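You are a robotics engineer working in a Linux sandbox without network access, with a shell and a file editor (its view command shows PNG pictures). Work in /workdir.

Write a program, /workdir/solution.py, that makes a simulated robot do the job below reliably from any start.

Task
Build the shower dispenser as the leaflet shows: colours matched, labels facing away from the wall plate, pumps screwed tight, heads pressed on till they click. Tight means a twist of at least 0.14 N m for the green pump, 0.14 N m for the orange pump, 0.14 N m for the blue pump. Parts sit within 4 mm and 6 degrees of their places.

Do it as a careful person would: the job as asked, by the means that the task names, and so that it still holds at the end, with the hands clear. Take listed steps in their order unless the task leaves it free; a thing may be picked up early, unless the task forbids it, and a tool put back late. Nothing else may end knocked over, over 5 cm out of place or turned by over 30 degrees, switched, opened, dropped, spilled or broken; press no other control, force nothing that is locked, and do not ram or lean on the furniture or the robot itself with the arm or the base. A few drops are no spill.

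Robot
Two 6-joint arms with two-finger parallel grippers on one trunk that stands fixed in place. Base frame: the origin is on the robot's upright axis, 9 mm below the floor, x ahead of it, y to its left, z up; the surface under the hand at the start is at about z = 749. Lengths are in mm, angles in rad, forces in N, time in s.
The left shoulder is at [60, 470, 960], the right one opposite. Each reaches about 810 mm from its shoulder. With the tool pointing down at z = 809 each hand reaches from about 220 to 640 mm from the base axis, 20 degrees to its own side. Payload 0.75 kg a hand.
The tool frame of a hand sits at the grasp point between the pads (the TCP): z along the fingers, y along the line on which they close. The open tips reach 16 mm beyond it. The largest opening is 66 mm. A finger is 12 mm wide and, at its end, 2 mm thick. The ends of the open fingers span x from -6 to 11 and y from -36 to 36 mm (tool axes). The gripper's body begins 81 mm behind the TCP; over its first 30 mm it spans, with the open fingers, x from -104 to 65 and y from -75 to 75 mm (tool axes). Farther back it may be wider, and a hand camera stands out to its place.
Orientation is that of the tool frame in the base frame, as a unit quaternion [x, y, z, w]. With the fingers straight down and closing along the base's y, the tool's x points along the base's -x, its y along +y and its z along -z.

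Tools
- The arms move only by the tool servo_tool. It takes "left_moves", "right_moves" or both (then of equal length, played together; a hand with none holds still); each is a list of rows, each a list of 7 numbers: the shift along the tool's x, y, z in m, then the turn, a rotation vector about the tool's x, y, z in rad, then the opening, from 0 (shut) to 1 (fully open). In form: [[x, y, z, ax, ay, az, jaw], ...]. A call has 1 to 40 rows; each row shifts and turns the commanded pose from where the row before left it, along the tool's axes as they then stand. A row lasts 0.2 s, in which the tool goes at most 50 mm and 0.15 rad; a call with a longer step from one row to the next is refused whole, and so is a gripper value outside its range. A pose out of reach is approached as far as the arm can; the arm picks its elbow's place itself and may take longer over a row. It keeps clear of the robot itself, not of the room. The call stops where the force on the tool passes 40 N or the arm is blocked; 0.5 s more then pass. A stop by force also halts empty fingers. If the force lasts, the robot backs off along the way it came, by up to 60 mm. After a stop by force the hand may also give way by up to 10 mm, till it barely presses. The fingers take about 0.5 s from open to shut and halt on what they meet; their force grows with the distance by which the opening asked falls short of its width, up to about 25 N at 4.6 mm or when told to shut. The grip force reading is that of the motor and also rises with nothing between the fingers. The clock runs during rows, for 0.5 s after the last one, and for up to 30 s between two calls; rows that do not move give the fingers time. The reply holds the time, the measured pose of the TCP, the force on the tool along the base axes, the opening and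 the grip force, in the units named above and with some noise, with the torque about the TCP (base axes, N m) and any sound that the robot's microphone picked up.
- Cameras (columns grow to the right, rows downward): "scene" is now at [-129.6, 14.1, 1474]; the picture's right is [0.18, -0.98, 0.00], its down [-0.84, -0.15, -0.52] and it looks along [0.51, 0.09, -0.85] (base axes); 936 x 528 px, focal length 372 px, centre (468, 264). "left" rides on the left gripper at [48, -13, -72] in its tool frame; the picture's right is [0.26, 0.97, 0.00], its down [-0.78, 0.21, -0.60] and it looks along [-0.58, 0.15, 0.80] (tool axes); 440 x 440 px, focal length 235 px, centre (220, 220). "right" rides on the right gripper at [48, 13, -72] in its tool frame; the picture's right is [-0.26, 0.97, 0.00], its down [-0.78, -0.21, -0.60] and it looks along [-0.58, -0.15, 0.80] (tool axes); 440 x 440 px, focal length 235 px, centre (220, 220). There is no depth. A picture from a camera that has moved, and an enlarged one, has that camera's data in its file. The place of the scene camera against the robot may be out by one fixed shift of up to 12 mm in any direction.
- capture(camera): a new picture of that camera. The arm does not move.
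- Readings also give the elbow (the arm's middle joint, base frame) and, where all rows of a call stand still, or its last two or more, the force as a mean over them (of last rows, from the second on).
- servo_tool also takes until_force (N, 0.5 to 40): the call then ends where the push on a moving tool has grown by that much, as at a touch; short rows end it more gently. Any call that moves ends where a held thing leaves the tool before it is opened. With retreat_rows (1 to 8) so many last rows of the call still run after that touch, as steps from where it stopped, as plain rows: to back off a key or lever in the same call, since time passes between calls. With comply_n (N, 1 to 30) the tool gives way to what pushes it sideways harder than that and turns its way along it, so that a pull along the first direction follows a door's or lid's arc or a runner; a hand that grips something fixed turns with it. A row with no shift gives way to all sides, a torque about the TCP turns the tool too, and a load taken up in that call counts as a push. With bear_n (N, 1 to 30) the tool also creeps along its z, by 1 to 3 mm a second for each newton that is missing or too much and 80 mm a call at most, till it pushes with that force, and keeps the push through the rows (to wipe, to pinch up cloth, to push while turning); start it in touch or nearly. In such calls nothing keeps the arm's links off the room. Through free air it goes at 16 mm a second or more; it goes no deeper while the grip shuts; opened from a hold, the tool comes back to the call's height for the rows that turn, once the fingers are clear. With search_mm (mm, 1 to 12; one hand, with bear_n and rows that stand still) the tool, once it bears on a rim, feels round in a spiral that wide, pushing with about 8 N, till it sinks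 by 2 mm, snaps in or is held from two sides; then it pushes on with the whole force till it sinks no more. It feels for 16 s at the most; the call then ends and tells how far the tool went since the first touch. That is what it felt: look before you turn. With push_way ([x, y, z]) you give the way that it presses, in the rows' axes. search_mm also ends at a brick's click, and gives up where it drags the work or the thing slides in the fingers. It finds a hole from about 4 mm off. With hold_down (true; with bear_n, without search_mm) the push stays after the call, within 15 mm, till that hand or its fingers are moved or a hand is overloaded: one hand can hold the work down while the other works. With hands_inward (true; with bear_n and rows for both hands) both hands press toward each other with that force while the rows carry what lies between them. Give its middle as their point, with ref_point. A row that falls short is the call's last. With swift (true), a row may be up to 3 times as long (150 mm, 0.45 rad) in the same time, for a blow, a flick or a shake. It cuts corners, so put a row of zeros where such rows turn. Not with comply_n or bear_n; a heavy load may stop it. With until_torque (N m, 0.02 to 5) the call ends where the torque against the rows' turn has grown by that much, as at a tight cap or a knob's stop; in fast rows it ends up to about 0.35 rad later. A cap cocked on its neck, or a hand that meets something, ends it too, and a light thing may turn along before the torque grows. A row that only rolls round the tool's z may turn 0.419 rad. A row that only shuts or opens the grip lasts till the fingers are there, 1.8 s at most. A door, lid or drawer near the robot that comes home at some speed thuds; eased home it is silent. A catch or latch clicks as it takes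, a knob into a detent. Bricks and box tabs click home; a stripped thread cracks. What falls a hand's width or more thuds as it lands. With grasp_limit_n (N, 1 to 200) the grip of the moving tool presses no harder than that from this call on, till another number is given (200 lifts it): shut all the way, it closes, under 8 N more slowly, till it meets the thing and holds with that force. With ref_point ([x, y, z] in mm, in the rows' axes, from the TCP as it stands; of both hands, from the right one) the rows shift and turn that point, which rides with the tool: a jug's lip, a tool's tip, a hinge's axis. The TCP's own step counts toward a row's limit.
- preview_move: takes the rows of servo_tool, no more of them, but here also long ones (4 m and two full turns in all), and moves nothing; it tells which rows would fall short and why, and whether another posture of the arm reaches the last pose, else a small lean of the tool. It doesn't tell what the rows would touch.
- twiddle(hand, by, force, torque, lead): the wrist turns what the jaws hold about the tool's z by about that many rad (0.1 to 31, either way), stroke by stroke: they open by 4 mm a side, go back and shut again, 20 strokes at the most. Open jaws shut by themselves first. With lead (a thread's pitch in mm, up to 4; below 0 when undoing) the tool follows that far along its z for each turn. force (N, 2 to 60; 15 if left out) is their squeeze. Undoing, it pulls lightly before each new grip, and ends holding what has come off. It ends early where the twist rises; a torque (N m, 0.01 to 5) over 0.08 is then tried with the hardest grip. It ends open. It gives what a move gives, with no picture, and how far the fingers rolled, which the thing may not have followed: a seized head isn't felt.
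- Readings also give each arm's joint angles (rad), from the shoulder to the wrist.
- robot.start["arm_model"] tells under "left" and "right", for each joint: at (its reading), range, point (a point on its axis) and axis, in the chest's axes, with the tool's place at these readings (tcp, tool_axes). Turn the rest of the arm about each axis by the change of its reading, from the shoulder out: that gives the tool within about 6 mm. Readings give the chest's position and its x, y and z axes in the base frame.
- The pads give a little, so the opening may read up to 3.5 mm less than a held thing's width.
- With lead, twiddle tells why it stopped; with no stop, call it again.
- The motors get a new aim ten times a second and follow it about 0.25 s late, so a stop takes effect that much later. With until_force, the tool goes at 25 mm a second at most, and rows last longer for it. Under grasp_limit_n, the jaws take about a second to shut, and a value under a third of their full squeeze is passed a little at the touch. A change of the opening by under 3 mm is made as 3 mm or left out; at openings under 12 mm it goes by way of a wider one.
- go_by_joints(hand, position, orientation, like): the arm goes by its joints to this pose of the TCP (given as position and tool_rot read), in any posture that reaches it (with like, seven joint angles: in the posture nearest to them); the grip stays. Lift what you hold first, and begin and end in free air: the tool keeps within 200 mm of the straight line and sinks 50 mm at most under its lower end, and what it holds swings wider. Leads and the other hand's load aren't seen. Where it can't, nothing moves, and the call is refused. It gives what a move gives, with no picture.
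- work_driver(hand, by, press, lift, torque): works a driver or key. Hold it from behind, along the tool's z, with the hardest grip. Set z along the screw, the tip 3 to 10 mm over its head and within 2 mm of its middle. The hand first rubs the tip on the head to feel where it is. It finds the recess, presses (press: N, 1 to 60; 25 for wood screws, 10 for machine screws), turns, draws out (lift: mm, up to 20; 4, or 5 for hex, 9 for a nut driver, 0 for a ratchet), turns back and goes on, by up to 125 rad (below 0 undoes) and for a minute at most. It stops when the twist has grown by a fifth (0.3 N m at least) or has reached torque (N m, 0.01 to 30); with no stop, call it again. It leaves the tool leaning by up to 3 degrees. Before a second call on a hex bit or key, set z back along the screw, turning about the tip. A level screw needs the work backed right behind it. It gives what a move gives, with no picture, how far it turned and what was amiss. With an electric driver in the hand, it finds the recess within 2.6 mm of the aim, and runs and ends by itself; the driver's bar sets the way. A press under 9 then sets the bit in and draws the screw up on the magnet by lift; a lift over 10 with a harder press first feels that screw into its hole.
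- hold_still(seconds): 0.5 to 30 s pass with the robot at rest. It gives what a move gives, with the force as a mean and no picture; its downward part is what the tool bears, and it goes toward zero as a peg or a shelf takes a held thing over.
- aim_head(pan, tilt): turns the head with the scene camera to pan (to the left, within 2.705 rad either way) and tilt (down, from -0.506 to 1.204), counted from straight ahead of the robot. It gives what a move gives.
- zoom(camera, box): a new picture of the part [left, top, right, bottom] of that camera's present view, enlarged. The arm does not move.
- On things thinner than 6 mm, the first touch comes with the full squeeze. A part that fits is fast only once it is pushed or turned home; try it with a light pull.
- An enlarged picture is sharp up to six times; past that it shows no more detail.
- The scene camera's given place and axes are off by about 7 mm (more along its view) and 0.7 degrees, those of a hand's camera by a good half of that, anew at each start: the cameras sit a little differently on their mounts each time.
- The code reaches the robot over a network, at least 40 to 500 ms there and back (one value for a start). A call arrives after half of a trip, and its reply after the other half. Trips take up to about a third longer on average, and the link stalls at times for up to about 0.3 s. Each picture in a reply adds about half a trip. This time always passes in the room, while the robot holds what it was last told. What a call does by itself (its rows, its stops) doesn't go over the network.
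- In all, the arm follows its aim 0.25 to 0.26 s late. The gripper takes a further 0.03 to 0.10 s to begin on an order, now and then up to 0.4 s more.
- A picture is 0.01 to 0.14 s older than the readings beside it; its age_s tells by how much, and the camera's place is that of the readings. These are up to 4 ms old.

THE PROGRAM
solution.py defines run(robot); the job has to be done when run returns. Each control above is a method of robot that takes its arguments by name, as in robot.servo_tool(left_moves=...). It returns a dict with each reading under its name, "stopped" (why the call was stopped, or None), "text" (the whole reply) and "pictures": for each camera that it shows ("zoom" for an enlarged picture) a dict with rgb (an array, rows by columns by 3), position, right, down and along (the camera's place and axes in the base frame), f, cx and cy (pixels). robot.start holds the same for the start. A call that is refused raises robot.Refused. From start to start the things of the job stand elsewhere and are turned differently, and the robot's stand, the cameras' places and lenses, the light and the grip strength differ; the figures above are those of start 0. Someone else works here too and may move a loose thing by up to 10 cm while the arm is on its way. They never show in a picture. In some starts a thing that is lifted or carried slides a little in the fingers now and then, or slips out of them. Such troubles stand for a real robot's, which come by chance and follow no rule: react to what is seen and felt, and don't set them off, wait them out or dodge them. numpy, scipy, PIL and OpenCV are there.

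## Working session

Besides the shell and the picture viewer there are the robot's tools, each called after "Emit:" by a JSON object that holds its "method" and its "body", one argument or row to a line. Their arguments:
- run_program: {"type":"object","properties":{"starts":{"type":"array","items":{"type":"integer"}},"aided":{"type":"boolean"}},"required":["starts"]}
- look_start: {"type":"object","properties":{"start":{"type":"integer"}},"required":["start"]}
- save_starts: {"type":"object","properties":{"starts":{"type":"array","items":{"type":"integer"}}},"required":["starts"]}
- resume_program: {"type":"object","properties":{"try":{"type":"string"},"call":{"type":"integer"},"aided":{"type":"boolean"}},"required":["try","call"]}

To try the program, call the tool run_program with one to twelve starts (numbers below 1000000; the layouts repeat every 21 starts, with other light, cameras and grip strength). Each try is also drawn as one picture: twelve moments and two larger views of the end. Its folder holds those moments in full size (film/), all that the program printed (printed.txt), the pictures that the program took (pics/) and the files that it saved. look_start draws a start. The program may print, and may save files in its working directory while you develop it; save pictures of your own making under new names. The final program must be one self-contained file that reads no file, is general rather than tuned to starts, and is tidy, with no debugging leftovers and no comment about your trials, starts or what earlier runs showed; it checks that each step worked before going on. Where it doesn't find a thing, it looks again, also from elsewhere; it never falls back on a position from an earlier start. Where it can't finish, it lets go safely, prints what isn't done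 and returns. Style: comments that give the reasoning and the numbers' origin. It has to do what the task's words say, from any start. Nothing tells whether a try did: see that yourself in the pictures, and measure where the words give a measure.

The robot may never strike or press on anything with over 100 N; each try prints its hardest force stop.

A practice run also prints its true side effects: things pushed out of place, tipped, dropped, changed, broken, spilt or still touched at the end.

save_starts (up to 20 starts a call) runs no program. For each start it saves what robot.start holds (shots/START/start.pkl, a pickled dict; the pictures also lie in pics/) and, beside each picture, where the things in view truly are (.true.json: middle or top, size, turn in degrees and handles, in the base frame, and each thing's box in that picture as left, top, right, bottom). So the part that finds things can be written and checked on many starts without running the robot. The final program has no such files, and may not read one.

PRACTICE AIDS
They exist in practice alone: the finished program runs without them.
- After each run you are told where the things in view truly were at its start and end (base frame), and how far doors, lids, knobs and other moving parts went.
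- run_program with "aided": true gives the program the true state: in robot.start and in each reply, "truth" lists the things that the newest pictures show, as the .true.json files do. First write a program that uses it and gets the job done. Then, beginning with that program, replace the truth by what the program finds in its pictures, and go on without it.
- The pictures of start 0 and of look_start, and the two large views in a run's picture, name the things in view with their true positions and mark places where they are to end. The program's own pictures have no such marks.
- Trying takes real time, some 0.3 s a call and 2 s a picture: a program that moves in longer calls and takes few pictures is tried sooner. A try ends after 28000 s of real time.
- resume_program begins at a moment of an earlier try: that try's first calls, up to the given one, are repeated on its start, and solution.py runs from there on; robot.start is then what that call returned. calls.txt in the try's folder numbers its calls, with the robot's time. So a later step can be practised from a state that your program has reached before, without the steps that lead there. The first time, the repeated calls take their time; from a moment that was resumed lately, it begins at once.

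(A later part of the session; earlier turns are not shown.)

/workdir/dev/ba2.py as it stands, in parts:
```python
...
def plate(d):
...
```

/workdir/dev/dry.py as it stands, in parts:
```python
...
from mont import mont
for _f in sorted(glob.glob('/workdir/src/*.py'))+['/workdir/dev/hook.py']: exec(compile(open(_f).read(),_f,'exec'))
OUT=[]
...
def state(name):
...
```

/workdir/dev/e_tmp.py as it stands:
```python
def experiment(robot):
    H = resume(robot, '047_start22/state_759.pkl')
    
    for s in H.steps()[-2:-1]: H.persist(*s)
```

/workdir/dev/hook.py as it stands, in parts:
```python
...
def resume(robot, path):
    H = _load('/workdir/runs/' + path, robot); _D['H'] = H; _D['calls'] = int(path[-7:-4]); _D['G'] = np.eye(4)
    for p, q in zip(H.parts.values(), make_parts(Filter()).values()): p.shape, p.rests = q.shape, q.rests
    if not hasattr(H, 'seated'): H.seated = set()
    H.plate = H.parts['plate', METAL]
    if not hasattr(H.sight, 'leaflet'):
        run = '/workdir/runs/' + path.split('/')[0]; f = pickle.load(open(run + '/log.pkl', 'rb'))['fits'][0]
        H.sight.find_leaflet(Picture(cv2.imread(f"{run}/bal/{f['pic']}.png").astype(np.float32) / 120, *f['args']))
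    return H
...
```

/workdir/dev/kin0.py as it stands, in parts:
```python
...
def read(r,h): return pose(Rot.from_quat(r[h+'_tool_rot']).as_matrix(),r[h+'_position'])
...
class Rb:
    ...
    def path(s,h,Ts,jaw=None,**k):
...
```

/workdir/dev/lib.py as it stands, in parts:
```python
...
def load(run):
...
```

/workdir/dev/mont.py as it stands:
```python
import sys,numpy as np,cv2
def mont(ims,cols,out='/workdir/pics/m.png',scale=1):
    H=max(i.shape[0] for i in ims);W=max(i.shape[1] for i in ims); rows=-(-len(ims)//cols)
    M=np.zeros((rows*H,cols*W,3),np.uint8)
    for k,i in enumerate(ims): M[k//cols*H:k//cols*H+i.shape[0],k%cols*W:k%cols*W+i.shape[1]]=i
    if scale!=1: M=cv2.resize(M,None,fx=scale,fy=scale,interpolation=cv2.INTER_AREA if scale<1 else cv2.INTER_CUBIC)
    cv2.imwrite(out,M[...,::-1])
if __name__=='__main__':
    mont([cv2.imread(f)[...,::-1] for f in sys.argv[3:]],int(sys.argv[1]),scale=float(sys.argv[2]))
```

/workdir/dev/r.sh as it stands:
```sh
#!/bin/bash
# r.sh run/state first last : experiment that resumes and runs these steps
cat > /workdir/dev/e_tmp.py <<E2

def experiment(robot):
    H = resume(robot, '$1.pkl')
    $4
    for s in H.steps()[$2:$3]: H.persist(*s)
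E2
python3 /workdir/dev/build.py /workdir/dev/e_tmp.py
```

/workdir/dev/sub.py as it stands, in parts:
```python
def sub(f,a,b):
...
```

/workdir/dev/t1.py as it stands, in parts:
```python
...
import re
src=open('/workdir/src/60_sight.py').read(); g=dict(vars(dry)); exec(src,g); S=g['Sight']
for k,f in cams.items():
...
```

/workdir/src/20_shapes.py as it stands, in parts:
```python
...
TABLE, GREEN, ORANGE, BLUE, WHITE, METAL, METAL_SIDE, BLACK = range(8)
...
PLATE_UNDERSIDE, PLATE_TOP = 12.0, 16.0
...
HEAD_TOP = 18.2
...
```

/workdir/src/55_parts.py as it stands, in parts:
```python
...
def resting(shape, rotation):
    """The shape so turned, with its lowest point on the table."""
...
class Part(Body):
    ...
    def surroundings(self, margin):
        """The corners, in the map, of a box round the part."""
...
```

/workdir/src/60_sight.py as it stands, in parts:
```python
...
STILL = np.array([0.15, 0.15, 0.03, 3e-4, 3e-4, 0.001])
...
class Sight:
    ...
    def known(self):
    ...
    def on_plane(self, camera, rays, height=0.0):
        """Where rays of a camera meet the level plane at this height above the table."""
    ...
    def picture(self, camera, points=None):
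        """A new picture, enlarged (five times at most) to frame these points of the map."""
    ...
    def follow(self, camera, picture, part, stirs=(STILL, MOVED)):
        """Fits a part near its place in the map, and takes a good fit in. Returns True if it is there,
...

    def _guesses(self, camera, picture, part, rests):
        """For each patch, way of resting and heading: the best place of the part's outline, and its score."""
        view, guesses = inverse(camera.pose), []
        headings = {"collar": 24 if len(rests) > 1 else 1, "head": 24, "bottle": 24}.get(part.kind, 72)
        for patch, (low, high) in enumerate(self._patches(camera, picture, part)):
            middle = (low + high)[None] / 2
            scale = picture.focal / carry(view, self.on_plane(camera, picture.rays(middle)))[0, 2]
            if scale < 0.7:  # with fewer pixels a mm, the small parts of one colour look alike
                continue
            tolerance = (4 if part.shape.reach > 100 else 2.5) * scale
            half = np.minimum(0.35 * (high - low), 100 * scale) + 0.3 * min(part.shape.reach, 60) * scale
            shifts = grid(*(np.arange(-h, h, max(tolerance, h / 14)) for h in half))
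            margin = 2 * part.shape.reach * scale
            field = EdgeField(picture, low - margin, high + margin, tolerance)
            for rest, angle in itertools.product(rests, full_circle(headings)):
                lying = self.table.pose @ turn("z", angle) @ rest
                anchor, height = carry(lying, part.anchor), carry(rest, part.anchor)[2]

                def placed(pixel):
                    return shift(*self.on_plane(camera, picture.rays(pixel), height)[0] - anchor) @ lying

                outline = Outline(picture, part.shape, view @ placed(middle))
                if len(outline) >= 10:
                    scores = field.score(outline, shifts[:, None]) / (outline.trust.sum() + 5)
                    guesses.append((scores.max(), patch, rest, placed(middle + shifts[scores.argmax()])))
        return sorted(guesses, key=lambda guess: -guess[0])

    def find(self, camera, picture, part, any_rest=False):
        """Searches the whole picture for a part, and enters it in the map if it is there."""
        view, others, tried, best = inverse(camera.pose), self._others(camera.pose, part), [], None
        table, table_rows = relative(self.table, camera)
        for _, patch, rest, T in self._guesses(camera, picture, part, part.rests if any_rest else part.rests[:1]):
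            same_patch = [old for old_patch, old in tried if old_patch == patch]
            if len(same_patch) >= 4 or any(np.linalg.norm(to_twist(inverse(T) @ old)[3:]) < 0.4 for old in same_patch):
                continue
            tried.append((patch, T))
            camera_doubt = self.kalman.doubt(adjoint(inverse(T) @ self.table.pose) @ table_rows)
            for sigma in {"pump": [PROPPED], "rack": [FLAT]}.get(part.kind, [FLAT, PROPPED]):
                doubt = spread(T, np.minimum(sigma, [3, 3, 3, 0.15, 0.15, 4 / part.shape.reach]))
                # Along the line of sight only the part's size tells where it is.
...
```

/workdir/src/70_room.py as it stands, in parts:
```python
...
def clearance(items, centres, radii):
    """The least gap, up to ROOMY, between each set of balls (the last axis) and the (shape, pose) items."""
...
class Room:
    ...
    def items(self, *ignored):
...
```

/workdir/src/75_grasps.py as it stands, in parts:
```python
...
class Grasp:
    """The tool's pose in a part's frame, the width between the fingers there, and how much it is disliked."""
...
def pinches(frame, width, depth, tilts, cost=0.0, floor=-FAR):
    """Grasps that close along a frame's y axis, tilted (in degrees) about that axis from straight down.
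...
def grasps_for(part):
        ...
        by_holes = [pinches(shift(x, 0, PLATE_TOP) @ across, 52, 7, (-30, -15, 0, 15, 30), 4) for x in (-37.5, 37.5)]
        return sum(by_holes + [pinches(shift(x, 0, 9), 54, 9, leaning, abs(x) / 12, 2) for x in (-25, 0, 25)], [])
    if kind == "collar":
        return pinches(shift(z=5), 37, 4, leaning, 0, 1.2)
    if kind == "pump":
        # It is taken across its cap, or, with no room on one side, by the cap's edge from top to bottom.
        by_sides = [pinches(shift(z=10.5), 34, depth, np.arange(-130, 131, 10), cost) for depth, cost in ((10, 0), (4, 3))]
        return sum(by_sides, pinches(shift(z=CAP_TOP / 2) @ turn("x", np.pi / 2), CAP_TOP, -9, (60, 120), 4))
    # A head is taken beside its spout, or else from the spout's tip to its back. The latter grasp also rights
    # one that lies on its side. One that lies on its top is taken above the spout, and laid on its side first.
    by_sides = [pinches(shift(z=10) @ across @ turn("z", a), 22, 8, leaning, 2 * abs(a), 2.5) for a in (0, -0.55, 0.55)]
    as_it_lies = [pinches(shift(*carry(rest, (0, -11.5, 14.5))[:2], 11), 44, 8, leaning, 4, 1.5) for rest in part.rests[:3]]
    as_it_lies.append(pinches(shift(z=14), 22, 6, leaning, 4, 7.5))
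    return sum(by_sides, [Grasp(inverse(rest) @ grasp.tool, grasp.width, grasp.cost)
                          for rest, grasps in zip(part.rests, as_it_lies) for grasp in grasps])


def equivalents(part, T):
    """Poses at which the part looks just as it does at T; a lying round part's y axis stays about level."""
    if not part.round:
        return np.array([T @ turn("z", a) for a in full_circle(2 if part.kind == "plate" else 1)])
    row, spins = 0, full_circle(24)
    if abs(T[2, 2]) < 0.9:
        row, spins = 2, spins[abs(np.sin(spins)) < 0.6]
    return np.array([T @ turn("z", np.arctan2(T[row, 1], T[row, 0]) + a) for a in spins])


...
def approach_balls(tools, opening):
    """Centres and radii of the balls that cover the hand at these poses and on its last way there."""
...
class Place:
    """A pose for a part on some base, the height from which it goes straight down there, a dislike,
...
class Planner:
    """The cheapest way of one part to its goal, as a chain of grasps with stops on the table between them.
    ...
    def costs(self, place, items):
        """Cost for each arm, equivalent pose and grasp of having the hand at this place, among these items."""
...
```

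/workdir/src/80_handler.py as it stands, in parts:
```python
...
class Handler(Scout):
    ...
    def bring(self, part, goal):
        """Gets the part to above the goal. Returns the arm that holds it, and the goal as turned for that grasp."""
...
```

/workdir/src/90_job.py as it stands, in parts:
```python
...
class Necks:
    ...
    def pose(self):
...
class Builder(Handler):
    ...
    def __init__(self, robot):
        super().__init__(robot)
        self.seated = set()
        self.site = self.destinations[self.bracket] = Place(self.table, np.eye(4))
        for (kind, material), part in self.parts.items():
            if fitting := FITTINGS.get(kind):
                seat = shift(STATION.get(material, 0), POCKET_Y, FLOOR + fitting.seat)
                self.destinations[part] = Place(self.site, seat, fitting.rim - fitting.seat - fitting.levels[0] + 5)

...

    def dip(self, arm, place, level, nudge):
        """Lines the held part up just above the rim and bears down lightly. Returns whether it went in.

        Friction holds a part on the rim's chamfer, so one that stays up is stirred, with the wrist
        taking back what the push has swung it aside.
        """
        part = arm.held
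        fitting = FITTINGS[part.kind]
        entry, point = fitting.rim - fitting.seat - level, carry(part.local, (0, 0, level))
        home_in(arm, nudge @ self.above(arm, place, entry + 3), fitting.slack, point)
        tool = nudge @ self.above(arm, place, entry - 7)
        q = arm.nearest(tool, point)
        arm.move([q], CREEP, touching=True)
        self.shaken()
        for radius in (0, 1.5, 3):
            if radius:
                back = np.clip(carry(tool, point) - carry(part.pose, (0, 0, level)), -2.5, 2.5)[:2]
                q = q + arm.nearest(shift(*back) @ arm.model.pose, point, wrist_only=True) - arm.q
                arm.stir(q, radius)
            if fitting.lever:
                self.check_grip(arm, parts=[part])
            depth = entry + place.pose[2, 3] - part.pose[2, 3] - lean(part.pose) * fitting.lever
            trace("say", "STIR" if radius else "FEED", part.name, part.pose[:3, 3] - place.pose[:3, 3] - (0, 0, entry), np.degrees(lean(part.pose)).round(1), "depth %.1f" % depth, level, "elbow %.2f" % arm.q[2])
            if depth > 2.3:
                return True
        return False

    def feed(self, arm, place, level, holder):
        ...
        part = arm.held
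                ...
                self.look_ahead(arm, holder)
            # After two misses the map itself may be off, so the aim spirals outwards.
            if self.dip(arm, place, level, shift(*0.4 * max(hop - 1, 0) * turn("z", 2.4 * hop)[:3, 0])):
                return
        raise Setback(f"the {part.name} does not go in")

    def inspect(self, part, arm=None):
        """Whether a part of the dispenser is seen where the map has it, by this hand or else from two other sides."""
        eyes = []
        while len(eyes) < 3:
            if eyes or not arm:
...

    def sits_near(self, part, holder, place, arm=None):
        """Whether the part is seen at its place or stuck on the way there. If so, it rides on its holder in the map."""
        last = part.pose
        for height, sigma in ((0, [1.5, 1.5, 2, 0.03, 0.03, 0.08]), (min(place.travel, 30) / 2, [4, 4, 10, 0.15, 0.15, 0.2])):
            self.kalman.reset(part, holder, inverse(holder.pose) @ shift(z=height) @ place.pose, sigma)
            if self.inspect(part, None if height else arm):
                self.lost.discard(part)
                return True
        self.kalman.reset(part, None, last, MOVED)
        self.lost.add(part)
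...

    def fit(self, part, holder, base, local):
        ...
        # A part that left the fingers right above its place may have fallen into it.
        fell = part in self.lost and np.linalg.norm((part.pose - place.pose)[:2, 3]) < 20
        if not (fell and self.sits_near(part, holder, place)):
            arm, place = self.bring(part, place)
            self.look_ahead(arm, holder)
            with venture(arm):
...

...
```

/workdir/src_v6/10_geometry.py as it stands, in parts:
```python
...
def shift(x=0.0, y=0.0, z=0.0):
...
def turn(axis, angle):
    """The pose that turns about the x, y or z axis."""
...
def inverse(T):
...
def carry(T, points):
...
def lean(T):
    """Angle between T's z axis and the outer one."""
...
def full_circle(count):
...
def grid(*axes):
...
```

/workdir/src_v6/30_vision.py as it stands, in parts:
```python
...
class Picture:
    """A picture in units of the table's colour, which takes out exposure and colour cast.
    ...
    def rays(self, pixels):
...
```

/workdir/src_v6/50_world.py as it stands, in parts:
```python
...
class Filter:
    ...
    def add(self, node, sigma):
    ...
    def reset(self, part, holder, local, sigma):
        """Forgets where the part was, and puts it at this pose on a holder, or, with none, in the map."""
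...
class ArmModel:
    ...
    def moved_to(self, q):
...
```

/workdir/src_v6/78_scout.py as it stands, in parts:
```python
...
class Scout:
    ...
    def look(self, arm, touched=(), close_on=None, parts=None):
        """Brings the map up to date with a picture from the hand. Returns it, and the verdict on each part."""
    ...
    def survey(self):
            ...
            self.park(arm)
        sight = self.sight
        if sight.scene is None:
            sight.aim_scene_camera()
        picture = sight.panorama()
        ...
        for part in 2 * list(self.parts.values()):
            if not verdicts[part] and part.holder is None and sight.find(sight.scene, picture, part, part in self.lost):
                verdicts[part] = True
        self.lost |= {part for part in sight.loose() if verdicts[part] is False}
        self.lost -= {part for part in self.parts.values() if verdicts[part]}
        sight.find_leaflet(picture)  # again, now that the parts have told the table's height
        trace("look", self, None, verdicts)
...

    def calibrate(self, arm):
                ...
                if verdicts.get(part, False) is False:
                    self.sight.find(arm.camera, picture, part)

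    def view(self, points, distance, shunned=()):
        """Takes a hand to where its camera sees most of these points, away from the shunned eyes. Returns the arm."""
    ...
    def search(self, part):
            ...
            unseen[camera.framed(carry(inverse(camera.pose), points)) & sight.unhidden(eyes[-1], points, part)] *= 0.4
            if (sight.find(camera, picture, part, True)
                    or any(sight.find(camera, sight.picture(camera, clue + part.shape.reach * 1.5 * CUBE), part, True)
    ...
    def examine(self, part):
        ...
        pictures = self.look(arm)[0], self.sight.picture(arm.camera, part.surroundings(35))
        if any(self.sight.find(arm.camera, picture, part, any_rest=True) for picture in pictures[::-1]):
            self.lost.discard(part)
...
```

```bash
cd /workdir; cat > /tmp/f4.py <<'EOF'
import sys; sys.path.insert(0,'/workdir/dev')
from sub import sub
sub('src/60_sight.py','''    def find(self, camera, picture, part, any_rest=False):
        """Searches the whole picture for a part, and enters it in the map if it is there."""
''','''    def find(self, camera, picture, part, rests):
        """Searches the whole picture for a part that lies in one of these ways, and enters it in the map."""
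''')
sub('src/60_sight.py','part, part.rests if any_rest else part.rests[:1]):','part, rests):')
sub('src/78_scout.py','''            if not verdicts[part] and part.holder is None and sight.find(sight.scene, picture, part, part in self.lost):
''','''            rests = part.rests if part in self.lost else part.rests[:1]
            if not verdicts[part] and part.holder is None and sight.find(sight.scene, picture, part, rests):
''')
sub('src/78_scout.py','self.sight.find(arm.camera, picture, part)\n','self.sight.find(arm.camera, picture, part, part.rests[:1])\n')
s=open('src/78_scout.py').read()
s=s.replace('part, True)','part, part.rests)').replace('part, any_rest=True)','part, part.rests)')
open('src/78_scout.py','w').write(s)
sub('src/90_job.py','''    def sits_near(self, part, holder, place, arm=None):
        """Whether the part is seen at its place or stuck on the way there. If so, it rides on its holder in the map."""
''','''    def lies_on_plate(self, part):
        """Looks for a part that may have fallen onto the neck plate, where it can lean on the necks any way up."""
        height, eyes = self.plate.pose[2, 3] + PLATE_TOP - self.table.pose[2, 3], []
        rests = [shift(z=height) @ resting(part.shape, turn("y", tilt) @ turn("z", spin))
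                 for tilt in np.linspace(0, np.pi, 7) for spin in full_circle(int(1 + 11 * np.sin(tilt)))]
        for _ in range(2):
            arm = self.view(carry(self.plate.pose, grid(np.arange(-100, 101, 25), (-25, 25), [PLATE_TOP + 10])), 180, eyes)
            eyes.append(arm.camera.pose[:3, 3])
            if self.sight.find(arm.camera, self.look(arm)[0], part, rests):
                self.kalman.reset(part, self.plate, inverse(self.plate.pose) @ part.pose, [3, 3, 3, 0.1, 0.1, 0.1])
                if self.inspect(part, arm):
                    return True
        return False

    def sits_near(self, part, holder, place, arm=None):
        """Whether the part is seen at its place, stuck on the way there, or fallen beside it.
        If so, it rides on the dispenser in the map."""
''')
sub('src/90_job.py','''        last = part.pose
        for height, sigma in ((0, [1.5, 1.5, 2, 0.03, 0.03, 0.08]), (min(place.travel, 30) / 2, [4, 4, 10, 0.15, 0.15, 0.2])):
            self.kalman.reset(part, holder, inverse(holder.pose) @ shift(z=height) @ place.pose, sigma)
            if self.inspect(part, None if height else arm):
                self.lost.discard(part)
                return True
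''','''        def seen_at(height, sigma, hand=None):
            self.kalman.reset(part, holder, inverse(holder.pose) @ shift(z=height) @ place.pose, sigma)
            return self.inspect(part, hand)

        last = part.pose
        if (seen_at(0, [1.5, 1.5, 2, 0.03, 0.03, 0.08], arm) or seen_at(min(place.travel, 30) / 2, [4, 4, 10, 0.15, 0.15, 0.2])
                or self.plate in self.seated and part.kind != "pump" and self.lies_on_plate(part)):
            self.lost.discard(part)
            return True
''')
sub('src/90_job.py','''    def dip(self, arm, place, level, nudge):
        """Lines the held part up just above the rim and bears down lightly. Returns whether it went in.
''','''    def dip(self, arm, place, level, nudge, enough):
        """Lines the held part up just above the rim and bears down lightly. Returns whether it went deep enough.
''')
sub('src/90_job.py','if depth > 2.3:','if depth > enough:')
sub('src/90_job.py','''            # After two misses the map itself may be off, so the aim spirals outwards.
            if self.dip(arm, place, level, shift(*0.4 * max(hop - 1, 0) * turn("z", 2.4 * hop)[:3, 0])):
''','''            # On the rim the arm's give reads as up to 2.5 mm of depth, and a head goes on by only 4 mm. After
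            # some misses the map itself may be off, so less depth will do and the aim spirals outwards.
            nudge = shift(*0.4 * max(hop - 1, 0) * turn("z", 2.4 * hop)[:3, 0])
            if self.dip(arm, place, level, nudge, 3 - 0.15 * hop):
''')
EOF
python3 /tmp/f4.py; grep -n "\.find(" src/*.py | cut -c1-170; cat > /tmp/t3.py <<'EOF'
import sys; sys.path.insert(0,'/workdir/dev')
import glob,pickle,time
for _f in sorted(glob.glob('/workdir/src/*.py'))+['/workdir/dev/hook.py']: exec(compile(open(_f).read(),_f,'exec'))
Q=[]
def trace(k,*a):
    if k=='find': Q.append(round(a[3].quality,2))
for run,st,ids in (('048_start22','822',(806,809,812,815,818,821)),('047_start22','693',(674,679,682,685,688,691))):
    fits=pickle.load(open('/workdir/runs/%s/log.pkl'%run,'rb'))['fits']
    for i in sorted({int(f['pic']) for f in fits if ids[0]<=int(f['pic'])<=int(st) and f['args'][0]<260}):
        H=resume(None,run+'/state_%s.pkl'%st); part=H.parts['head',ORANGE]
        f=[f for f in fits if int(f['pic'])==i][-1]
        pic=Picture(cv2.imread(f"/workdir/runs/{run}/bal/{i}.png").astype(np.float32)/120,*f['args'])
        cam=[a.camera for a in H.arms if a.name==f['cam']][0]; cam.holder.moved_to(f['q'])
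        for p in H.sight.known(): H.sight.follow(cam,pic,p,[STILL])
        height=H.plate.pose[2,3]+PLATE_TOP-H.table.pose[2,3]
        rests=[shift(z=height) @ resting(part.shape, turn("y", tilt) @ turn("z", spin)) for tilt in np.linspace(0, np.pi, 7) for spin in full_circle(int(1 + 11 * np.sin(tilt)))]
        t=time.time(); Q.clear(); r=H.sight.find(cam,pic,part,rests)
        print(run,i,r,'%.1fs'%(time.time()-t),carry(part.pose,part.shape.middle),10*part.pose[:3,2],10*part.pose[:3,1],sorted(Q)[-4:])
EOF
python3 /tmp/t3.py | sed 's/np.float..//g'
```

```text
src/78_scout.py:64:            if not verdicts[part] and part.holder is None and sight.find(sight.scene, picture, part, rests):
src/78_scout.py:82:                    self.sight.find(arm.camera, picture, part, part.rests[:1])
src/78_scout.py:139:            if (sight.find(camera, picture, part, part.rests)
src/78_scout.py:140:                    or any(sight.find(camera, sight.picture(camera, clue + part.shape.reach * 1.5 * CUBE), part, part.rests)
src/78_scout.py:150:        if any(self.sight.find(arm.camera, picture, part, part.rests) for picture in pictures[::-1]):
src/78_scout.py:161:        if not self.sight.find(arm.camera, picture, part, part.rests):
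src/90_job.py:260:            if self.sight.find(arm.camera, self.look(arm)[0], part, rests):
048_start22 806 False 0.0s [327.7 125.4 923.9] [ 0.1  0.1 10. ] [-10.   -0.5   0.1] []
048_start22 809 False 1.0s [327.7 125.4 923.9] [ 0.1  0.1 10. ] [-10.   -0.5   0.1] [(0.2), (0.22), (0.22), (0.29)]
048_start22 812 False 0.0s [327.7 125.4 923.9] [ 0.1  0.1 10. ] [-10.   -0.5   0.1] []
048_start22 815 False 0.0s [327.7 125.4 923.9] [ 0.1  0.1 10. ] [-10.   -0.5   0.1] []
048_start22 818 True 2.0s [341.9  83.2 878.5] [-8.8  4.8  0. ] [-4.8 -8.8 -0. ] [(0.62), (0.63), (0.64), (0.66)]
048_start22 821 True 1.9s [338.8  83.7 880.7] [-4.7  1.7 -8.7] [-3.6 -9.3  0. ] [(0.77), (0.78), (0.82), (0.82)]
047_start22 674 False 0.0s [332.1 123.8 924.2] [ 0.   0.1 10. ] [-10.   -0.1   0. ] []
047_start22 679 False 0.0s [332.1 123.8 924.2] [ 0.   0.1 10. ] [-10.   -0.1   0. ] []
047_start22 682 False 0.0s [332.1 123.8 924.2] [ 0.   0.1 10. ] [-10.   -0.1   0. ] []
047_start22 685 False 0.0s [332.1 123.8 924.2] [ 0.   0.1 10. ] [-10.   -0.1   0. ] []
047_start22 688 False 0.0s [332.1 123.8 924.2] [ 0.   0.1 10. ] [-10.   -0.1   0. ] []
047_start22 692 False 0.0s [332.1 123.8 924.2] [ 0.   0.1 10. ] [-10.   -0.1   0. ] []
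```

```bash
cd /workdir; cat > /tmp/f5.py <<'EOF'
import sys; sys.path.insert(0,'/workdir/dev')
from sub import sub
sub('src/60_sight.py','''            scale = picture.focal / carry(view, self.on_plane(camera, picture.rays(middle)))[0, 2]
''','''            spot = self.on_plane(camera, picture.rays(middle), rests[0][2, 3])
            scale = picture.focal / carry(view, spot)[0, 2]
''')
sub('src/90_job.py','''            if self.sight.find(arm.camera, self.look(arm)[0], part, rests):
''','''            if (self.sight.find(arm.camera, self.look(arm)[0], part, rests)
                    and self.sight.find(arm.camera, self.sight.picture(arm.camera, part.surroundings(25)), part, rests)):
''')
EOF
python3 /tmp/f5.py; sed -i "s/ and f\['args'\]\[0\]<260//" /tmp/t3.py; python3 /tmp/t3.py | sed 's/np.float..//g'
```

```text
048_start22 806 True 1.6s [341.6  84.3 878.2] [-9.   4.4 -0. ] [-4.4 -9.   0. ] [(0.71), (0.71), (0.73), (0.74)]
048_start22 807 True 1.5s [341.9  84.5 878.4] [-9.1  4.2 -0. ] [-4.2 -9.1 -0. ] [(0.71), (0.79), (0.84), (0.86)]
048_start22 809 False 2.7s [327.7 125.4 923.9] [ 0.1  0.1 10. ] [-10.   -0.5   0.1] [(0.38), (0.43), (0.44), (0.45)]
048_start22 810 False 4.0s [327.7 125.4 923.9] [ 0.1  0.1 10. ] [-10.   -0.5   0.1] [(0.35), (0.39), (0.42), (0.54)]
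048_start22 812 True 3.9s [342.4  83.8 876.8] [-8.9  4.2 -1.7] [-4.5 -8.8  1.4] [(0.57), (0.67), (0.69), (0.7)]
048_start22 813 False 3.2s [327.7 125.4 923.9] [ 0.1  0.1 10. ] [-10.   -0.5   0.1] [(0.28), (0.3), (0.3), (0.33)]
048_start22 815 True 3.2s [339.9  67.3 867.8] [-3.4 -1.7  9.2] [ 1.  -9.8 -1.5] [(0.51), (0.54), (0.58), (0.68)]
048_start22 816 True 3.5s [342.1  84.4 876.4] [-8.9  4.4 -1.1] [-4.5 -8.8  1.6] [(0.36), (0.38), (0.39), (0.62)]
048_start22 818 True 2.0s [341.9  83.2 878.5] [-8.8  4.8  0. ] [-4.8 -8.8 -0. ] [(0.59), (0.61), (0.61), (0.64)]
048_start22 819 False 2.1s [327.7 125.4 923.9] [ 0.1  0.1 10. ] [-10.   -0.5   0.1] [(0.46), (0.46), (0.54), (0.54)]
048_start22 821 True 1.9s [341.2  84.8 878.3] [-9.4  3.5 -0.1] [-3.5 -9.4 -0. ] [(0.63), (0.77), (0.79), (0.81)]
048_start22 822 True 1.8s [342.   85.3 878.3] [-9.5  3.2 -0.1] [-3.2 -9.5  0. ] [(0.66), (0.68), (0.74), (0.84)]
047_start22 674 True 2.8s [336.5 135.2 890.4] [ 3.4 -8.  -5. ] [-1.  -5.6  8.2] [(0.74), (0.77), (0.77), (0.78)]
047_start22 675 True 1.7s [334.6 130.2 907.5] [-9.3 -1.9 -3.1] [-2.2 -3.7  9. ] [(0.59), (0.64), (0.68), (0.85)]
047_start22 679 False 3.2s [332.1 123.8 924.2] [ 0.   0.1 10. ] [-10.   -0.1   0. ] [(0.45), (0.46), (0.5), (0.51)]
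047_start22 680 False 3.5s [332.1 123.8 924.2] [ 0.   0.1 10. ] [-10.   -0.1   0. ] [(0.27), (0.31), (0.33), (0.44)]
047_start22 682 True 3.0s [336.  121.3 904. ] [-4.6 -7.1 -5.4] [-5.3 -2.7  8.1] [(0.67), (0.68), (0.72), (0.74)]
047_start22 683 True 3.3s [310.   86.5 884.7] [-1.1 -4.9 -8.7] [-6.5 -6.2  4.3] [(0.48), (0.49), (0.51), (0.58)]
047_start22 685 True 1.5s [324.7 107.  890.4] [-4.4 -7.5 -5. ] [-5.1 -2.6  8.2] [(0.49), (0.53), (0.59), (0.59)]
047_start22 686 True 5.3s [319.9  97.6 884.7] [4.6 7.3 5. ] [-5.1 -2.4  8.2] [(0.57), (0.58), (0.58), (0.63)]
047_start22 688 True 2.1s [341.4  99.1 894.4] [-0.  -9.7  2.3] [-4.3  2.1  8.8] [(0.43), (0.43), (0.48), (0.63)]
047_start22 689 False 3.4s [332.1 123.8 924.2] [ 0.   0.1 10. ] [-10.   -0.1   0. ] [(0.28), (0.29), (0.3), (0.33)]
047_start22 692 True 6.8s [450.8 397.5 880.6] [-0.2 -8.7  5. ] [10.  -0.2  0.1] [(0.6), (0.6), (0.63), (0.65)]
047_start22 693 True 2.0s [332.4 135.2 899.4] [ 5.5  8.3 -1. ] [-5.6  4.5  7. ] [(0.5), (0.5), (0.55), (0.56)]
```

```bash
cd /workdir; cat > /tmp/f6.py <<'EOF'
import sys; sys.path.insert(0,'/workdir/dev')
from sub import sub
sub('src/78_scout.py','''        sight = self.sight
        if sight.scene is None:
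''','''        sight, missed = self.sight, {part: part.pose for part in self.lost}
        if sight.scene is None:
''')
sub('src/78_scout.py','''        self.lost -= {part for part in self.parts.values() if verdicts[part]}
''','''        # A part that seems to be just where it was missed still has to be seen from close by.
        self.lost -= {part for part, T in missed.items() if verdicts[part] and np.linalg.norm((part.pose - T)[:3, 3]) > 8}
''')
sub('src/90_job.py','''        self.seated = set()
''','''        self.offered, self.seated = set(), set()  # the parts that have been above their places, and that sit in them
''')
sub('src/90_job.py','''        fell = part in self.lost and np.linalg.norm((part.pose - place.pose)[:2, 3]) < 20
        if not (fell and self.sits_near(part, holder, place)):
            arm, place = self.bring(part, place)
''','''        if not (part in self.lost & self.offered and self.sits_near(part, holder, place)):
            arm, place = self.bring(part, place)
            self.offered.add(part)
''')
sub('src/90_job.py','''    def inspect(self, part, arm=None):
        """Whether a part of the dispenser is seen where the map has it, by this hand or else from two other sides."""
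        eyes = []
''','''    def inspect(self, part, arm=None, shunned=()):
        """Whether a part of the dispenser is seen where the map has it, by this hand or else from other sides."""
        eyes = list(shunned)
''')
sub('src/90_job.py','''                if self.inspect(part, arm):
                    return True
''','''                if self.inspect(part, shunned=eyes[-1:]):
                    return True
''')
s=open('dev/hook.py').read()
s=s.replace("    if not hasattr(H, 'seated'): H.seated = set()\n","    if not hasattr(H, 'offered'): H.offered, H.seated = set(), {p for p in H.parts.values() if isinstance(p.holder, Part)}\n")
open('dev/hook.py','w').write(s)
EOF
python3 /tmp/f6.py; grep -n "def pose" -A6 src/50_world.py | head -30; dev/r.sh 048_start22/state_822 -2 99 "H.offered.add(H.parts['head',ORANGE])"
```

```text
90:    def pose(self):
91-        return self.holder.pose @ self.local if self.holder else self.local
92-
93-
94-class ArmModel:
95-    """Where an arm's tool truly is, given the joint angles that are read.
96-
--
135:    def pose(self):
136-        return self.locate()[0]
137-
138-    def solve(self, tools):
139-        """The angles to be read with the tool truly at these poses; for an array, the give is taken as it is now."""
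140-        q = joints_for(self.side, inverse(self._base()) @ tools @ inverse(from_twist(self.errors[self.PLAY])))
141-        return q - self._bend(q - self._bend(q) if q.ndim == 1 else self.q)
2766 lines
```

```bash
cd /workdir; head -3 runs/048_start22/calls.txt | cut -c1-150; tail -2 runs/048_start22/calls.txt | cut -c1-150; grep -n "^ *822\b" runs/048_start22/calls.txt | cut -c1-150
```

```text
1 0.1 s capture
2 0.2 s capture
3 4.2 s servo_tool
908 1531.8 s zoom
909 1532.0 s zoom
822:822 1409.5 s zoom
```

Emit:
{"method": "resume_program", "body": {
  "try": "048_start22",
  "call": 822,
  "aided": true
}}

```text
start 22: the program ran to its end; ended at 2375 s after 441 calls; force stops 0; side effects: none; picture: runs/049_start22/film.png
truly, at the start (base frame, mm): dispenser bracket middle [586.0, -101.0, 781.0], turned 116.0 degrees; shampoo bottle middle [567.0, 359.0, 819.0], turned -20.0 degrees; green collar middle [632.0, 240.0, 751.0], turned -168.0 degrees; conditioner bottle middle [548.0, 80.0, 819.0], turned 163.0 degrees; orange collar middle [400.0, 301.0, 751.0], turned -175.0 degrees; body wash bottle middle [451.0, 124.0, 819.0], turned -92.0 degrees; blue collar middle [309.0, 330.0, 751.0], turned 23.0 degrees; neck plate middle [304.0, 81.0, 754.0], turned -86.0 degrees; green pump middle [375.0, -308.0, 758.0], turned 152.0 degrees; green pump head middle [465.0, -212.0, 755.0], turned -39.0 degrees; orange pump middle [365.0, -185.0, 758.0], turned -89.0 degrees; orange pump head middle [455.0, -275.0, 755.0], turned 73.0 degrees; blue pump middle [330.0, -367.0, 758.0], turned 133.0 degrees; blue pump head middle [406.0, -26.0, 755.0], turned 151.0 degrees
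truly, at the end (base frame, mm): dispenser bracket middle [320.0, 127.0, 781.0], turned 90.0 degrees; shampoo bottle middle [323.0, 53.0, 823.0], turned 91.0 degrees; green collar middle [323.0, 52.0, 874.0], turned 137.0 degrees; conditioner bottle middle [321.0, 128.0, 823.0], turned 90.0 degrees; orange collar middle [322.0, 128.0, 874.0], turned -81.0 degrees; body wash bottle middle [321.0, 203.0, 823.0], turned 90.0 degrees; blue collar middle [321.0, 202.0, 874.0], turned 127.0 degrees; neck plate middle [322.0, 129.0, 861.0], turned -89.0 degrees; green pump middle [323.0, 53.0, 843.0], turned -29.0 degrees; green pump head middle [334.0, 53.0, 919.0], turned 92.0 degrees; orange pump middle [321.0, 128.0, 843.0], turned 74.0 degrees; orange pump head middle [346.0, 87.0, 878.0], turned -91.0 degrees; blue pump middle [321.0, 203.0, 843.0], turned -113.0 degrees; blue pump head middle [332.0, 204.0, 919.0], turned 91.0 degrees
Trying to press the orange head on: the orange head does not sit right
Trying to press the orange head on: the orange head is nowhere to be seen
Trying to press the orange head on: the orange head is nowhere to be seen
Trying to press the orange head on: the orange head does not sit right
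Trying to press the orange head on: no grasp takes the orange head to its place
Trying to press the orange head on: the orange head is not where it was
Trying to press the orange head on: the orange head does not sit right
Trying to press the orange head on: the orange head is nowhere to be seen
Trying to press the orange head on: the orange head does not sit right
```

```bash
cd /workdir; grep -vE "  mv |PRESS" runs/049_start22/trace.txt | sed -E 's/ (.bo|br|pl|.pu|.co|[gb]he):[0-9.!]+//g' | cut -c1-170 | head -70
```

```text
824  1411   look l ohe:0.04!29 ohe:0.11!22 LOST ['ohe']
825  1411   look l ohe:0.02!25 ohe:0.27!15
827  1418   look l ohe:0.00 ohe:0.10!18 LOST ['gco', 'ohe']
828  1418   look l ohe:0.00 ohe:0.00 LOST ['gbo', 'gco', 'ohe']
830  1422   look l ohe:0.00 ohe:0.03 LOST ['ohe']
831  1422   look l ohe:0.01!18 ohe:0.07!22 LOST ['ohe']
833  1425   look l ohe:0.37!23 ohe:0.29 LOST ['gco']
834  1425   look l ohe:0.19!18 ohe:0.01 LOST ['gco', 'ohe']
837  1437   look r ohe:0.12 ohe:0.00 LOST ['ohe']
838  1437   look r ohe:0.00 ohe:0.00 LOST ['ohe']
840  1443   look r ohe:0.24!25 ohe:0.42!15
841  1443   look r ohe:0.12!26 ohe:0.12!12 LOST ['ohe']
843  1450   look r ohe:0.05 ohe:0.13 LOST ['gco', 'ohe']
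847  1466   look l +ohe:0.76 +ohe:0.73 ohe:0.48 ohe:0.59
847  1466   RESULT orange head [-56.5 -26.5 -32.8 -49.1  90.7  51.3]
847  1466 SETBACK the orange head does not sit right ['fit_head', 'fit']
847  1466 STAGE setback cpu 16
854  1470   look s ohe:0.79
856  1481   look l ohe:0.54 LOST ['gbo']
864  1488   look s ohe:0.79
864  1488   SEARCH orange head [413.8  93.8 756.6]
866  1496   look l
866  1496   SEARCH orange head [286.2  86.2 756.6]
869  1507   look r
871  1507   SEARCH orange head [327.5 277.5 756.6]
874  1521   look l ohe:0.55 LOST ['gbo']
874  1521   SEARCH orange head [436.2 285.  756.6]
876  1526   look l ohe:0.31 ohe:0.32 LOST ['gbo', 'gpu', 'bco']
876  1526   SEARCH orange head [203.8 296.2 756.6]
878  1533   look l LOST ['bbo']
879  1533   SEARCH orange head [ 200.  -581.2  756.6]
882  1540   look r 
882  1540   SEARCH orange head [481.2 588.8 756.6]
885  1547   look l 
885  1547   SEARCH orange head [192.5 -75.  756.6]
888  1558   look r
890  1558   SEARCH orange head [ 661.2 -288.8  756.6]
892  1563   look r 
892  1563   SEARCH orange head [ 194.4 -300.   756.6]
894  1567   look r 
895  1567   SEARCH orange head [ 642.5 -450.   756.6]
897  1571   look r 
897  1571   SEARCH orange head [ 192.5 -397.5  756.6]
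899  1576   look r 
899  1576   SEARCH orange head [282.5 165.  756.6]
901  1581   look r
903  1581   SEARCH orange head [346.2 573.8 756.6]
906  1593   look l 
906  1593   SEARCH orange head [293.8 108.8 756.6]
908  1599   look l ohe:0.72
909  1599   SEARCH orange head [346.2 573.8 756.6]
911  1606   look l 
912  1606 SETBACK the orange head is nowhere to be seen ['fit_head', 'fit', 'bring', 'pick', 'choose_grasp', 'examine', 'search']
912  1606 STAGE setback cpu 39
919  1612   look s ohe:0.79
921  1622   look l ohe:0.00 ohe:0.01 LOST ['ohe']
922  1622   look l ohe:0.01!20 ohe:0.01 LOST ['ohe']
925  1634   look r ohe:0.04!39 ohe:0.09!15 LOST ['ohe']
926  1634   look r ohe:0.00 ohe:0.02 LOST ['ohe']
928  1640   look r ohe:0.00 ohe:0.19!15 LOST ['ohe']
929  1640   look r ohe:0.00 ohe:0.16!14 LOST ['ohe']
931  1643   look r ohe:0.12!24 ohe:0.14 LOST ['ohe']
932  1643   look r
935  1656   look l ohe:0.00 ohe:0.06!17 LOST ['gco', 'ohe']
936  1656   look l ohe:0.13!17 ohe:0.23!18 LOST ['gco', 'ohe']
938  1662   look l ohe:0.06 ohe:0.07 LOST ['gco', 'ohe']
939  1662   look l ohe:0.09 ohe:0.05 LOST ['gco', 'ohe']
941  1666   look l LOST ['bco']
943  1675   look l
946  1686   look l +ohe:0.81 +ohe:0.71 ohe:0.36 ohe:0.37 LOST ['gbo']
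```

```bash
cd /workdir/dev; cat > /tmp/t1.py <<'EOF'
import sys; sys.path.insert(0,'/workdir/dev')
import dry
from dry import *
H=state('049_start22/state_847.pkl'); p=H.parts['head',ORANGE]
print(carry(p.pose,p.shape.middle),10*p.pose[:3,2],10*p.pose[:3,1])
P=Planner(H.room,p,None,grasps_for(p))
here=Place(p,np.eye(4),9)
c0=P.costs(here,[]); c=P.costs(here,P.items)
for g in np.flatnonzero(np.isfinite(c0).any((0,1))):
    tool=p.pose@P.tools[g]; B=approach_balls(tool,P.grasps[g].opening)
    print(g,P.grasps[g].width,'tilt %.0f'%np.degrees(np.pi-lean(tool)),c0[:,0,g],c[:,0,g],{o.name:round(float(v),1) for o in H.sight.known() if o is not p and (v:=clearance([o.item],*B))<0})
EOF
python3 /tmp/t1.py | head -60
```

```text
[341.9  84.6 878. ] [-8.9  4.3 -1.5] [-4.5 -8.9  1.2]
0 44 tilt 39 [1.6 inf] [inf inf] {'green bottle': -7.4, 'orange bottle': -7.4, 'green pump': -12.0, 'orange pump': -13.0, 'green collar': -5.1, 'orange collar': -2.1, 'green head': -10.4}
1 44 tilt 39 [1.6 inf] [inf inf] {'green bottle': -7.4, 'orange bottle': -7.4, 'green pump': -12.0, 'orange pump': -13.0, 'green collar': -5.1, 'orange collar': -2.1, 'green head': -10.4}
2 44 tilt 49 [1.8 inf] [inf inf] {'green bottle': -7.3, 'orange bottle': -8.6, 'green pump': -11.9, 'orange pump': -13.5, 'green collar': -5.3, 'orange collar': -4.9, 'green head': -6.0}
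3 44 tilt 49 [1.8 inf] [inf inf] {'green bottle': -7.3, 'orange bottle': -8.6, 'green pump': -11.9, 'orange pump': -13.5, 'green collar': -5.3, 'orange collar': -4.9, 'green head': -6.0}
4 44 tilt 59 [1.9 inf] [inf inf] {'green bottle': -7.0, 'orange bottle': -9.7, 'plate': -0.9, 'green pump': -11.6, 'orange pump': -13.7, 'green collar': -4.8, 'orange collar': -9.4, 'green head': -2.9}
5 44 tilt 59 [ 2. inf] [inf inf] {'green bottle': -7.0, 'orange bottle': -9.7, 'plate': -0.9, 'green pump': -11.6, 'orange pump': -13.7, 'green collar': -4.8, 'orange collar': -9.4, 'green head': -2.9}
6 44 tilt 69 [2.2 inf] [inf inf] {'green bottle': -6.7, 'orange bottle': -10.4, 'plate': -8.0, 'green pump': -11.3, 'orange pump': -15.1, 'green collar': -5.6, 'orange collar': -14.8}
7 44 tilt 69 [2.9 inf] [inf inf] {'green bottle': -6.7, 'orange bottle': -10.4, 'plate': -8.0, 'green pump': -11.3, 'orange pump': -15.1, 'green collar': -5.6, 'orange collar': -14.8}
8 44 tilt 79 [2.6 inf] [inf inf] {'green bottle': -6.6, 'orange bottle': -14.6, 'plate': -12.8, 'green pump': -11.2, 'orange pump': -15.2, 'green collar': -8.7, 'orange collar': -12.6}
10 44 tilt 89 [ 3. inf] [inf inf] {'green bottle': -7.4, 'orange bottle': -19.7, 'blue bottle': -0.9, 'plate': -14.6, 'green pump': -10.6, 'orange pump': -13.5, 'green collar': -8.3, 'orange collar': -12.6}
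56 44 tilt 31 [2.4 inf] [inf inf] {'green bottle': -9.1, 'green pump': -12.7, 'green collar': -5.5, 'green head': -13.8}
57 44 tilt 31 [2.6 inf] [inf inf] {'green bottle': -9.1, 'green pump': -12.7, 'green collar': -5.5, 'green head': -13.8}
58 44 tilt 22 [0.7 inf] [inf inf] {'green bottle': -9.4, 'green pump': -12.5, 'green collar': -6.2, 'green head': -14.2}
59 44 tilt 22 [0.6 inf] [inf inf] {'green bottle': -9.4, 'green pump': -12.5, 'green collar': -6.2, 'green head': -14.2}
60 44 tilt 12 [0.3 inf] [inf inf] {'green bottle': -9.2, 'green pump': -12.2, 'green collar': -5.8, 'green head': -17.7}
61 44 tilt 12 [0.2 inf] [inf inf] {'green bottle': -9.2, 'green pump': -12.2, 'green collar': -5.8, 'green head': -17.7}
62 44 tilt 5 [0.2 inf] [inf inf] {'green bottle': -8.8, 'green pump': -11.3, 'green collar': -4.8, 'green head': -16.5}
63 44 tilt 5 [0.1 inf] [inf inf] {'green bottle': -8.8, 'green pump': -11.3, 'green collar': -4.8, 'green head': -16.5}
64 44 tilt 10 [0.2 inf] [inf inf] {'green bottle': -9.1, 'green pump': -12.0, 'orange pump': -1.5, 'green collar': -5.7, 'green head': -17.7}
65 44 tilt 10 [0.1 inf] [inf inf] {'green bottle': -9.1, 'green pump': -12.0, 'orange pump': -1.5, 'green collar': -5.7, 'green head': -17.7}
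66 44 tilt 19 [0.3 inf] [inf inf] {'green bottle': -9.3, 'orange bottle': -0.0, 'green pump': -12.9, 'orange pump': -5.9, 'green collar': -5.8, 'green head': -14.7}
67 44 tilt 19 [0.3 inf] [inf inf] {'green bottle': -9.3, 'orange bottle': -0.0, 'green pump': -12.9, 'orange pump': -5.9, 'green collar': -5.8, 'green head': -14.7}
68 44 tilt 29 [0.5 inf] [inf inf] {'green bottle': -9.3, 'orange bottle': -4.3, 'plate': -0.0, 'green pump': -13.1, 'orange pump': -8.4, 'green collar': -5.3, 'green head': -14.9}
69 44 tilt 29 [0.5 inf] [inf inf] {'green bottle': -9.3, 'orange bottle': -4.3, 'plate': -0.0, 'green pump': -13.1, 'orange pump': -8.4, 'green collar': -5.3, 'green head': -14.9}
70 44 tilt 39 [0.9 inf] [inf inf] {'green bottle': -8.8, 'orange bottle': -8.0, 'green pump': -12.5, 'orange pump': -12.1, 'green collar': -5.7, 'green head': -11.4}
71 44 tilt 39 [0.9 inf] [inf inf] {'green bottle': -8.8, 'orange bottle': -8.0, 'green pump': -12.5, 'orange pump': -12.1, 'green collar': -5.7, 'green head': -11.4}
72 44 tilt 49 [1.3 inf] [inf inf] {'green bottle': -8.5, 'orange bottle': -9.9, 'green pump': -12.3, 'orange pump': -14.0, 'green collar': -6.8, 'green head': -5.4}
73 44 tilt 49 [1.3 inf] [inf inf] {'green bottle': -8.5, 'orange bottle': -9.9, 'green pump': -12.3, 'orange pump': -14.0, 'green collar': -6.8, 'green head': -5.4}
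74 44 tilt 59 [1.7 inf] [inf inf] {'green bottle': -8.9, 'orange bottle': -11.7, 'green pump': -12.7, 'orange pump': -16.9, 'green collar': -7.6, 'orange collar': -1.4, 'green head': -0.8}
75 44 tilt 59 [1.7 inf] [inf inf] {'green bottle': -8.9, 'orange bottle': -11.7, 'green pump': -12.7, 'orange pump': -16.9, 'green collar': -7.6, 'orange collar': -1.4, 'green head': -0.8}
76 44 tilt 69 [2.1 inf] [inf inf] {'green bottle': -8.4, 'orange bottle': -12.0, 'plate': -2.0, 'green pump': -13.1, 'orange pump': -17.1, 'green collar': -7.2, 'orange collar': -6.3}
77 44 tilt 69 [2.2 inf] [inf inf] {'green bottle': -8.4, 'orange bottle': -12.0, 'plate': -2.0, 'green pump': -13.1, 'orange pump': -17.1, 'green collar': -7.2, 'orange collar': -6.3}
100 22 tilt 32 [2.8 inf] [inf inf] {'green bottle': -3.0, 'green pump': -7.7, 'green collar': -0.2, 'green head': -11.5}
101 22 tilt 32 [ 3. inf] [inf inf] {'green bottle': -3.0, 'green pump': -7.7, 'green collar': -0.2, 'green head': -11.5}
102 22 tilt 22 [1.2 inf] [inf inf] {'green bottle': -3.9, 'green pump': -8.5, 'green head': -10.4}
103 22 tilt 22 [0.6 inf] [inf inf] {'green bottle': -3.9, 'green pump': -8.5, 'green head': -10.4}
104 22 tilt 100 [3.2 inf] [inf inf] {'green bottle': -6.0, 'orange bottle': -33.0, 'blue bottle': -48.6, 'bracket': -4.2, 'plate': -29.7, 'orange pump': -13.9, 'blue pump': -40.6, 'orange collar': -11.2, 'blue collar': -33.0}
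105 22 tilt 100 [3.2 inf] [inf inf] {'green bottle': -6.0, 'orange bottle': -33.0, 'blue bottle': -47.1, 'bracket': -3.8, 'plate': -29.8, 'orange pump': -13.9, 'blue pump': -40.2, 'orange collar': -11.2, 'blue collar': -32.6}
106 22 tilt 101 [3.5 inf] [inf inf] {'green bottle': -5.8, 'orange bottle': -36.5, 'blue bottle': -48.5, 'bracket': -20.4, 'plate': -33.7, 'orange pump': -13.5, 'blue pump': -40.4, 'orange collar': -11.3, 'blue collar': -32.7}
107 22 tilt 101 [3.4 inf] [inf inf] {'green bottle': -5.8, 'orange bottle': -36.5, 'blue bottle': -45.9, 'bracket': -15.6, 'plate': -30.7, 'orange pump': -13.5, 'blue pump': -40.1, 'orange collar': -11.3, 'blue collar': -32.5}
108 22 tilt 101 [10.3  inf] [inf inf] {'green bottle': -7.4, 'orange bottle': -33.0, 'blue bottle': -35.1, 'bracket': -29.8, 'plate': -29.0, 'orange pump': -13.2, 'blue pump': -23.0, 'orange collar': -10.9, 'blue collar': -25.0}
109 22 tilt 101 [ 7. inf] [inf inf] {'green bottle': -7.4, 'orange bottle': -33.0, 'blue bottle': -39.7, 'bracket': -30.9, 'plate': -30.7, 'orange pump': -13.2, 'blue pump': -27.7, 'orange collar': -10.9, 'blue collar': -29.7}
114 22 tilt 100 [3.6 inf] [inf inf] {'green bottle': -10.7, 'orange bottle': -23.7, 'blue bottle': -11.9, 'bracket': -3.7, 'plate': -15.9, 'orange pump': -12.6, 'orange collar': -3.0, 'blue collar': -1.4}
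115 22 tilt 100 [3.7 inf] [inf inf] {'green bottle': -10.7, 'orange bottle': -23.7, 'blue bottle': -27.6, 'bracket': -6.7, 'plate': -31.4, 'orange pump': -12.6, 'blue pump': -6.4, 'orange collar': -3.0, 'blue collar': -12.8}
116 22 tilt 99 [3.3 inf] [inf inf] {'green bottle': -13.8, 'orange bottle': -16.1, 'plate': -10.6, 'orange pump': -8.5}
117 22 tilt 99 [3.3 inf] [inf inf] {'green bottle': -13.8, 'orange bottle': -16.1, 'blue bottle': -4.0, 'plate': -10.6, 'orange pump': -8.5}
118 22 tilt 97 [3.2 inf] [inf inf] {'green bottle': -17.3, 'orange bottle': -9.6, 'plate': -9.6, 'green collar': -2.9}
119 22 tilt 97 [3.2 inf] [inf inf] {'green bottle': -17.3, 'orange bottle': -9.6, 'plate': -9.6, 'green collar': -2.9}
120 22 tilt 96 [3.1 inf] [inf inf] {'green bottle': -16.5, 'orange bottle': -2.9, 'plate': -8.7, 'green pump': -0.6, 'green collar': -6.7}
121 22 tilt 96 [3.1 inf] [inf inf] {'green bottle': -16.5, 'orange bottle': -2.9, 'plate': -8.7, 'green pump': -0.6, 'green collar': -6.7}
122 22 tilt 94 [3.1 4.1] [inf inf] {'green bottle': -17.4, 'plate': -9.9, 'green pump': -1.7, 'green collar': -8.0}
123 22 tilt 94 [3.1 4.3] [inf inf] {'green bottle': -17.4, 'plate': -9.9, 'green pump': -1.7, 'green collar': -8.0}
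124 22 tilt 92 [3.  3.4] [inf inf] {'green bottle': -18.3, 'plate': -9.3, 'green pump': -5.5, 'green collar': -8.6, 'green head': -2.9}
125 22 tilt 92 [3.  3.4] [inf inf] {'green bottle': -18.3, 'plate': -9.3, 'green pump': -5.5, 'green collar': -8.6, 'green head': -2.9}
126 22 tilt 90 [3.  3.1] [inf inf] {'green bottle': -19.0, 'plate': -13.5, 'green pump': -8.1, 'green collar': -9.8, 'green head': -7.4}
127 22 tilt 90 [3.  3.1] [inf inf] {'green bottle': -19.0, 'plate': -13.5, 'green pump': -8.1, 'green collar': -9.8, 'green head': -7.4}
128 22 tilt 89 [3.1 2.9] [inf inf] {'green bottle': -18.8, 'plate': -13.0, 'green pump': -9.1, 'green collar': -10.9, 'green head': -9.7}
129 22 tilt 89 [3.1 2.9] [inf inf] {'green bottle': -18.8, 'plate': -13.0, 'green pump': -9.1, 'green collar': -10.9, 'green head': -9.7}
130 22 tilt 74 [2.3 inf] [inf inf] {'green bottle': -2.3, 'orange bottle': -16.8, 'blue bottle': -37.2, 'plate': -30.5, 'green pump': -2.0, 'orange pump': -11.1, 'blue pump': -32.9, 'orange collar': -11.6, 'blue collar': -33.8}
```

```bash
cd /workdir; cat > /tmp/f7.py <<'EOF'
import sys; sys.path.insert(0,'/workdir/dev')
from sub import sub
s=open('src/75_grasps.py').read()
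a=s.index('    # A head is taken beside its spout'); b=s.index('def equivalents')
s=s[:a]+'''    # A head is taken beside its spout. As it lies, it can also be taken from the spout's tip to its back,
    # which rights it from its side, or else by its two faces or above its spout, to be laid on its side.
    grasps = sum((pinches(shift(z=10) @ across @ turn("z", a), 22, 8, leaning, 2 * abs(a), 2.5) for a in (0, -0.55, 0.55)), [])
    for rests, middle, axis, width, floor in ((part.rests[:3], (0, -11.5, 14.5), np.eye(4), 44, 1.5),
                                              (part.rests[1:3], (0, 0, HEAD_TOP / 2), across, HEAD_TOP, 3),
                                              (part.rests[3:], (0, 0, 0), np.eye(4), 22, 7.5)):
        for rest in rests:
            lying = pinches(shift(*carry(rest, middle)[:2], floor + 9) @ axis, width, 8, leaning, floor=floor)
            grasps += [Grasp(inverse(rest) @ grasp.tool, width, 5) for grasp in lying]
    return grasps


'''+s[b:]
open('src/75_grasps.py','w').write(s)
EOF
python3 /tmp/f7.py; cd dev; python3 /tmp/t1.py | grep -v "\[inf inf\] {" | head; cd ..; dev/r.sh 049_start22/state_847 -2 -1
```

```text
[341.9  84.6 878. ] [-8.9  4.3 -1.5] [-4.5 -8.9  1.2]
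2769 lines
```

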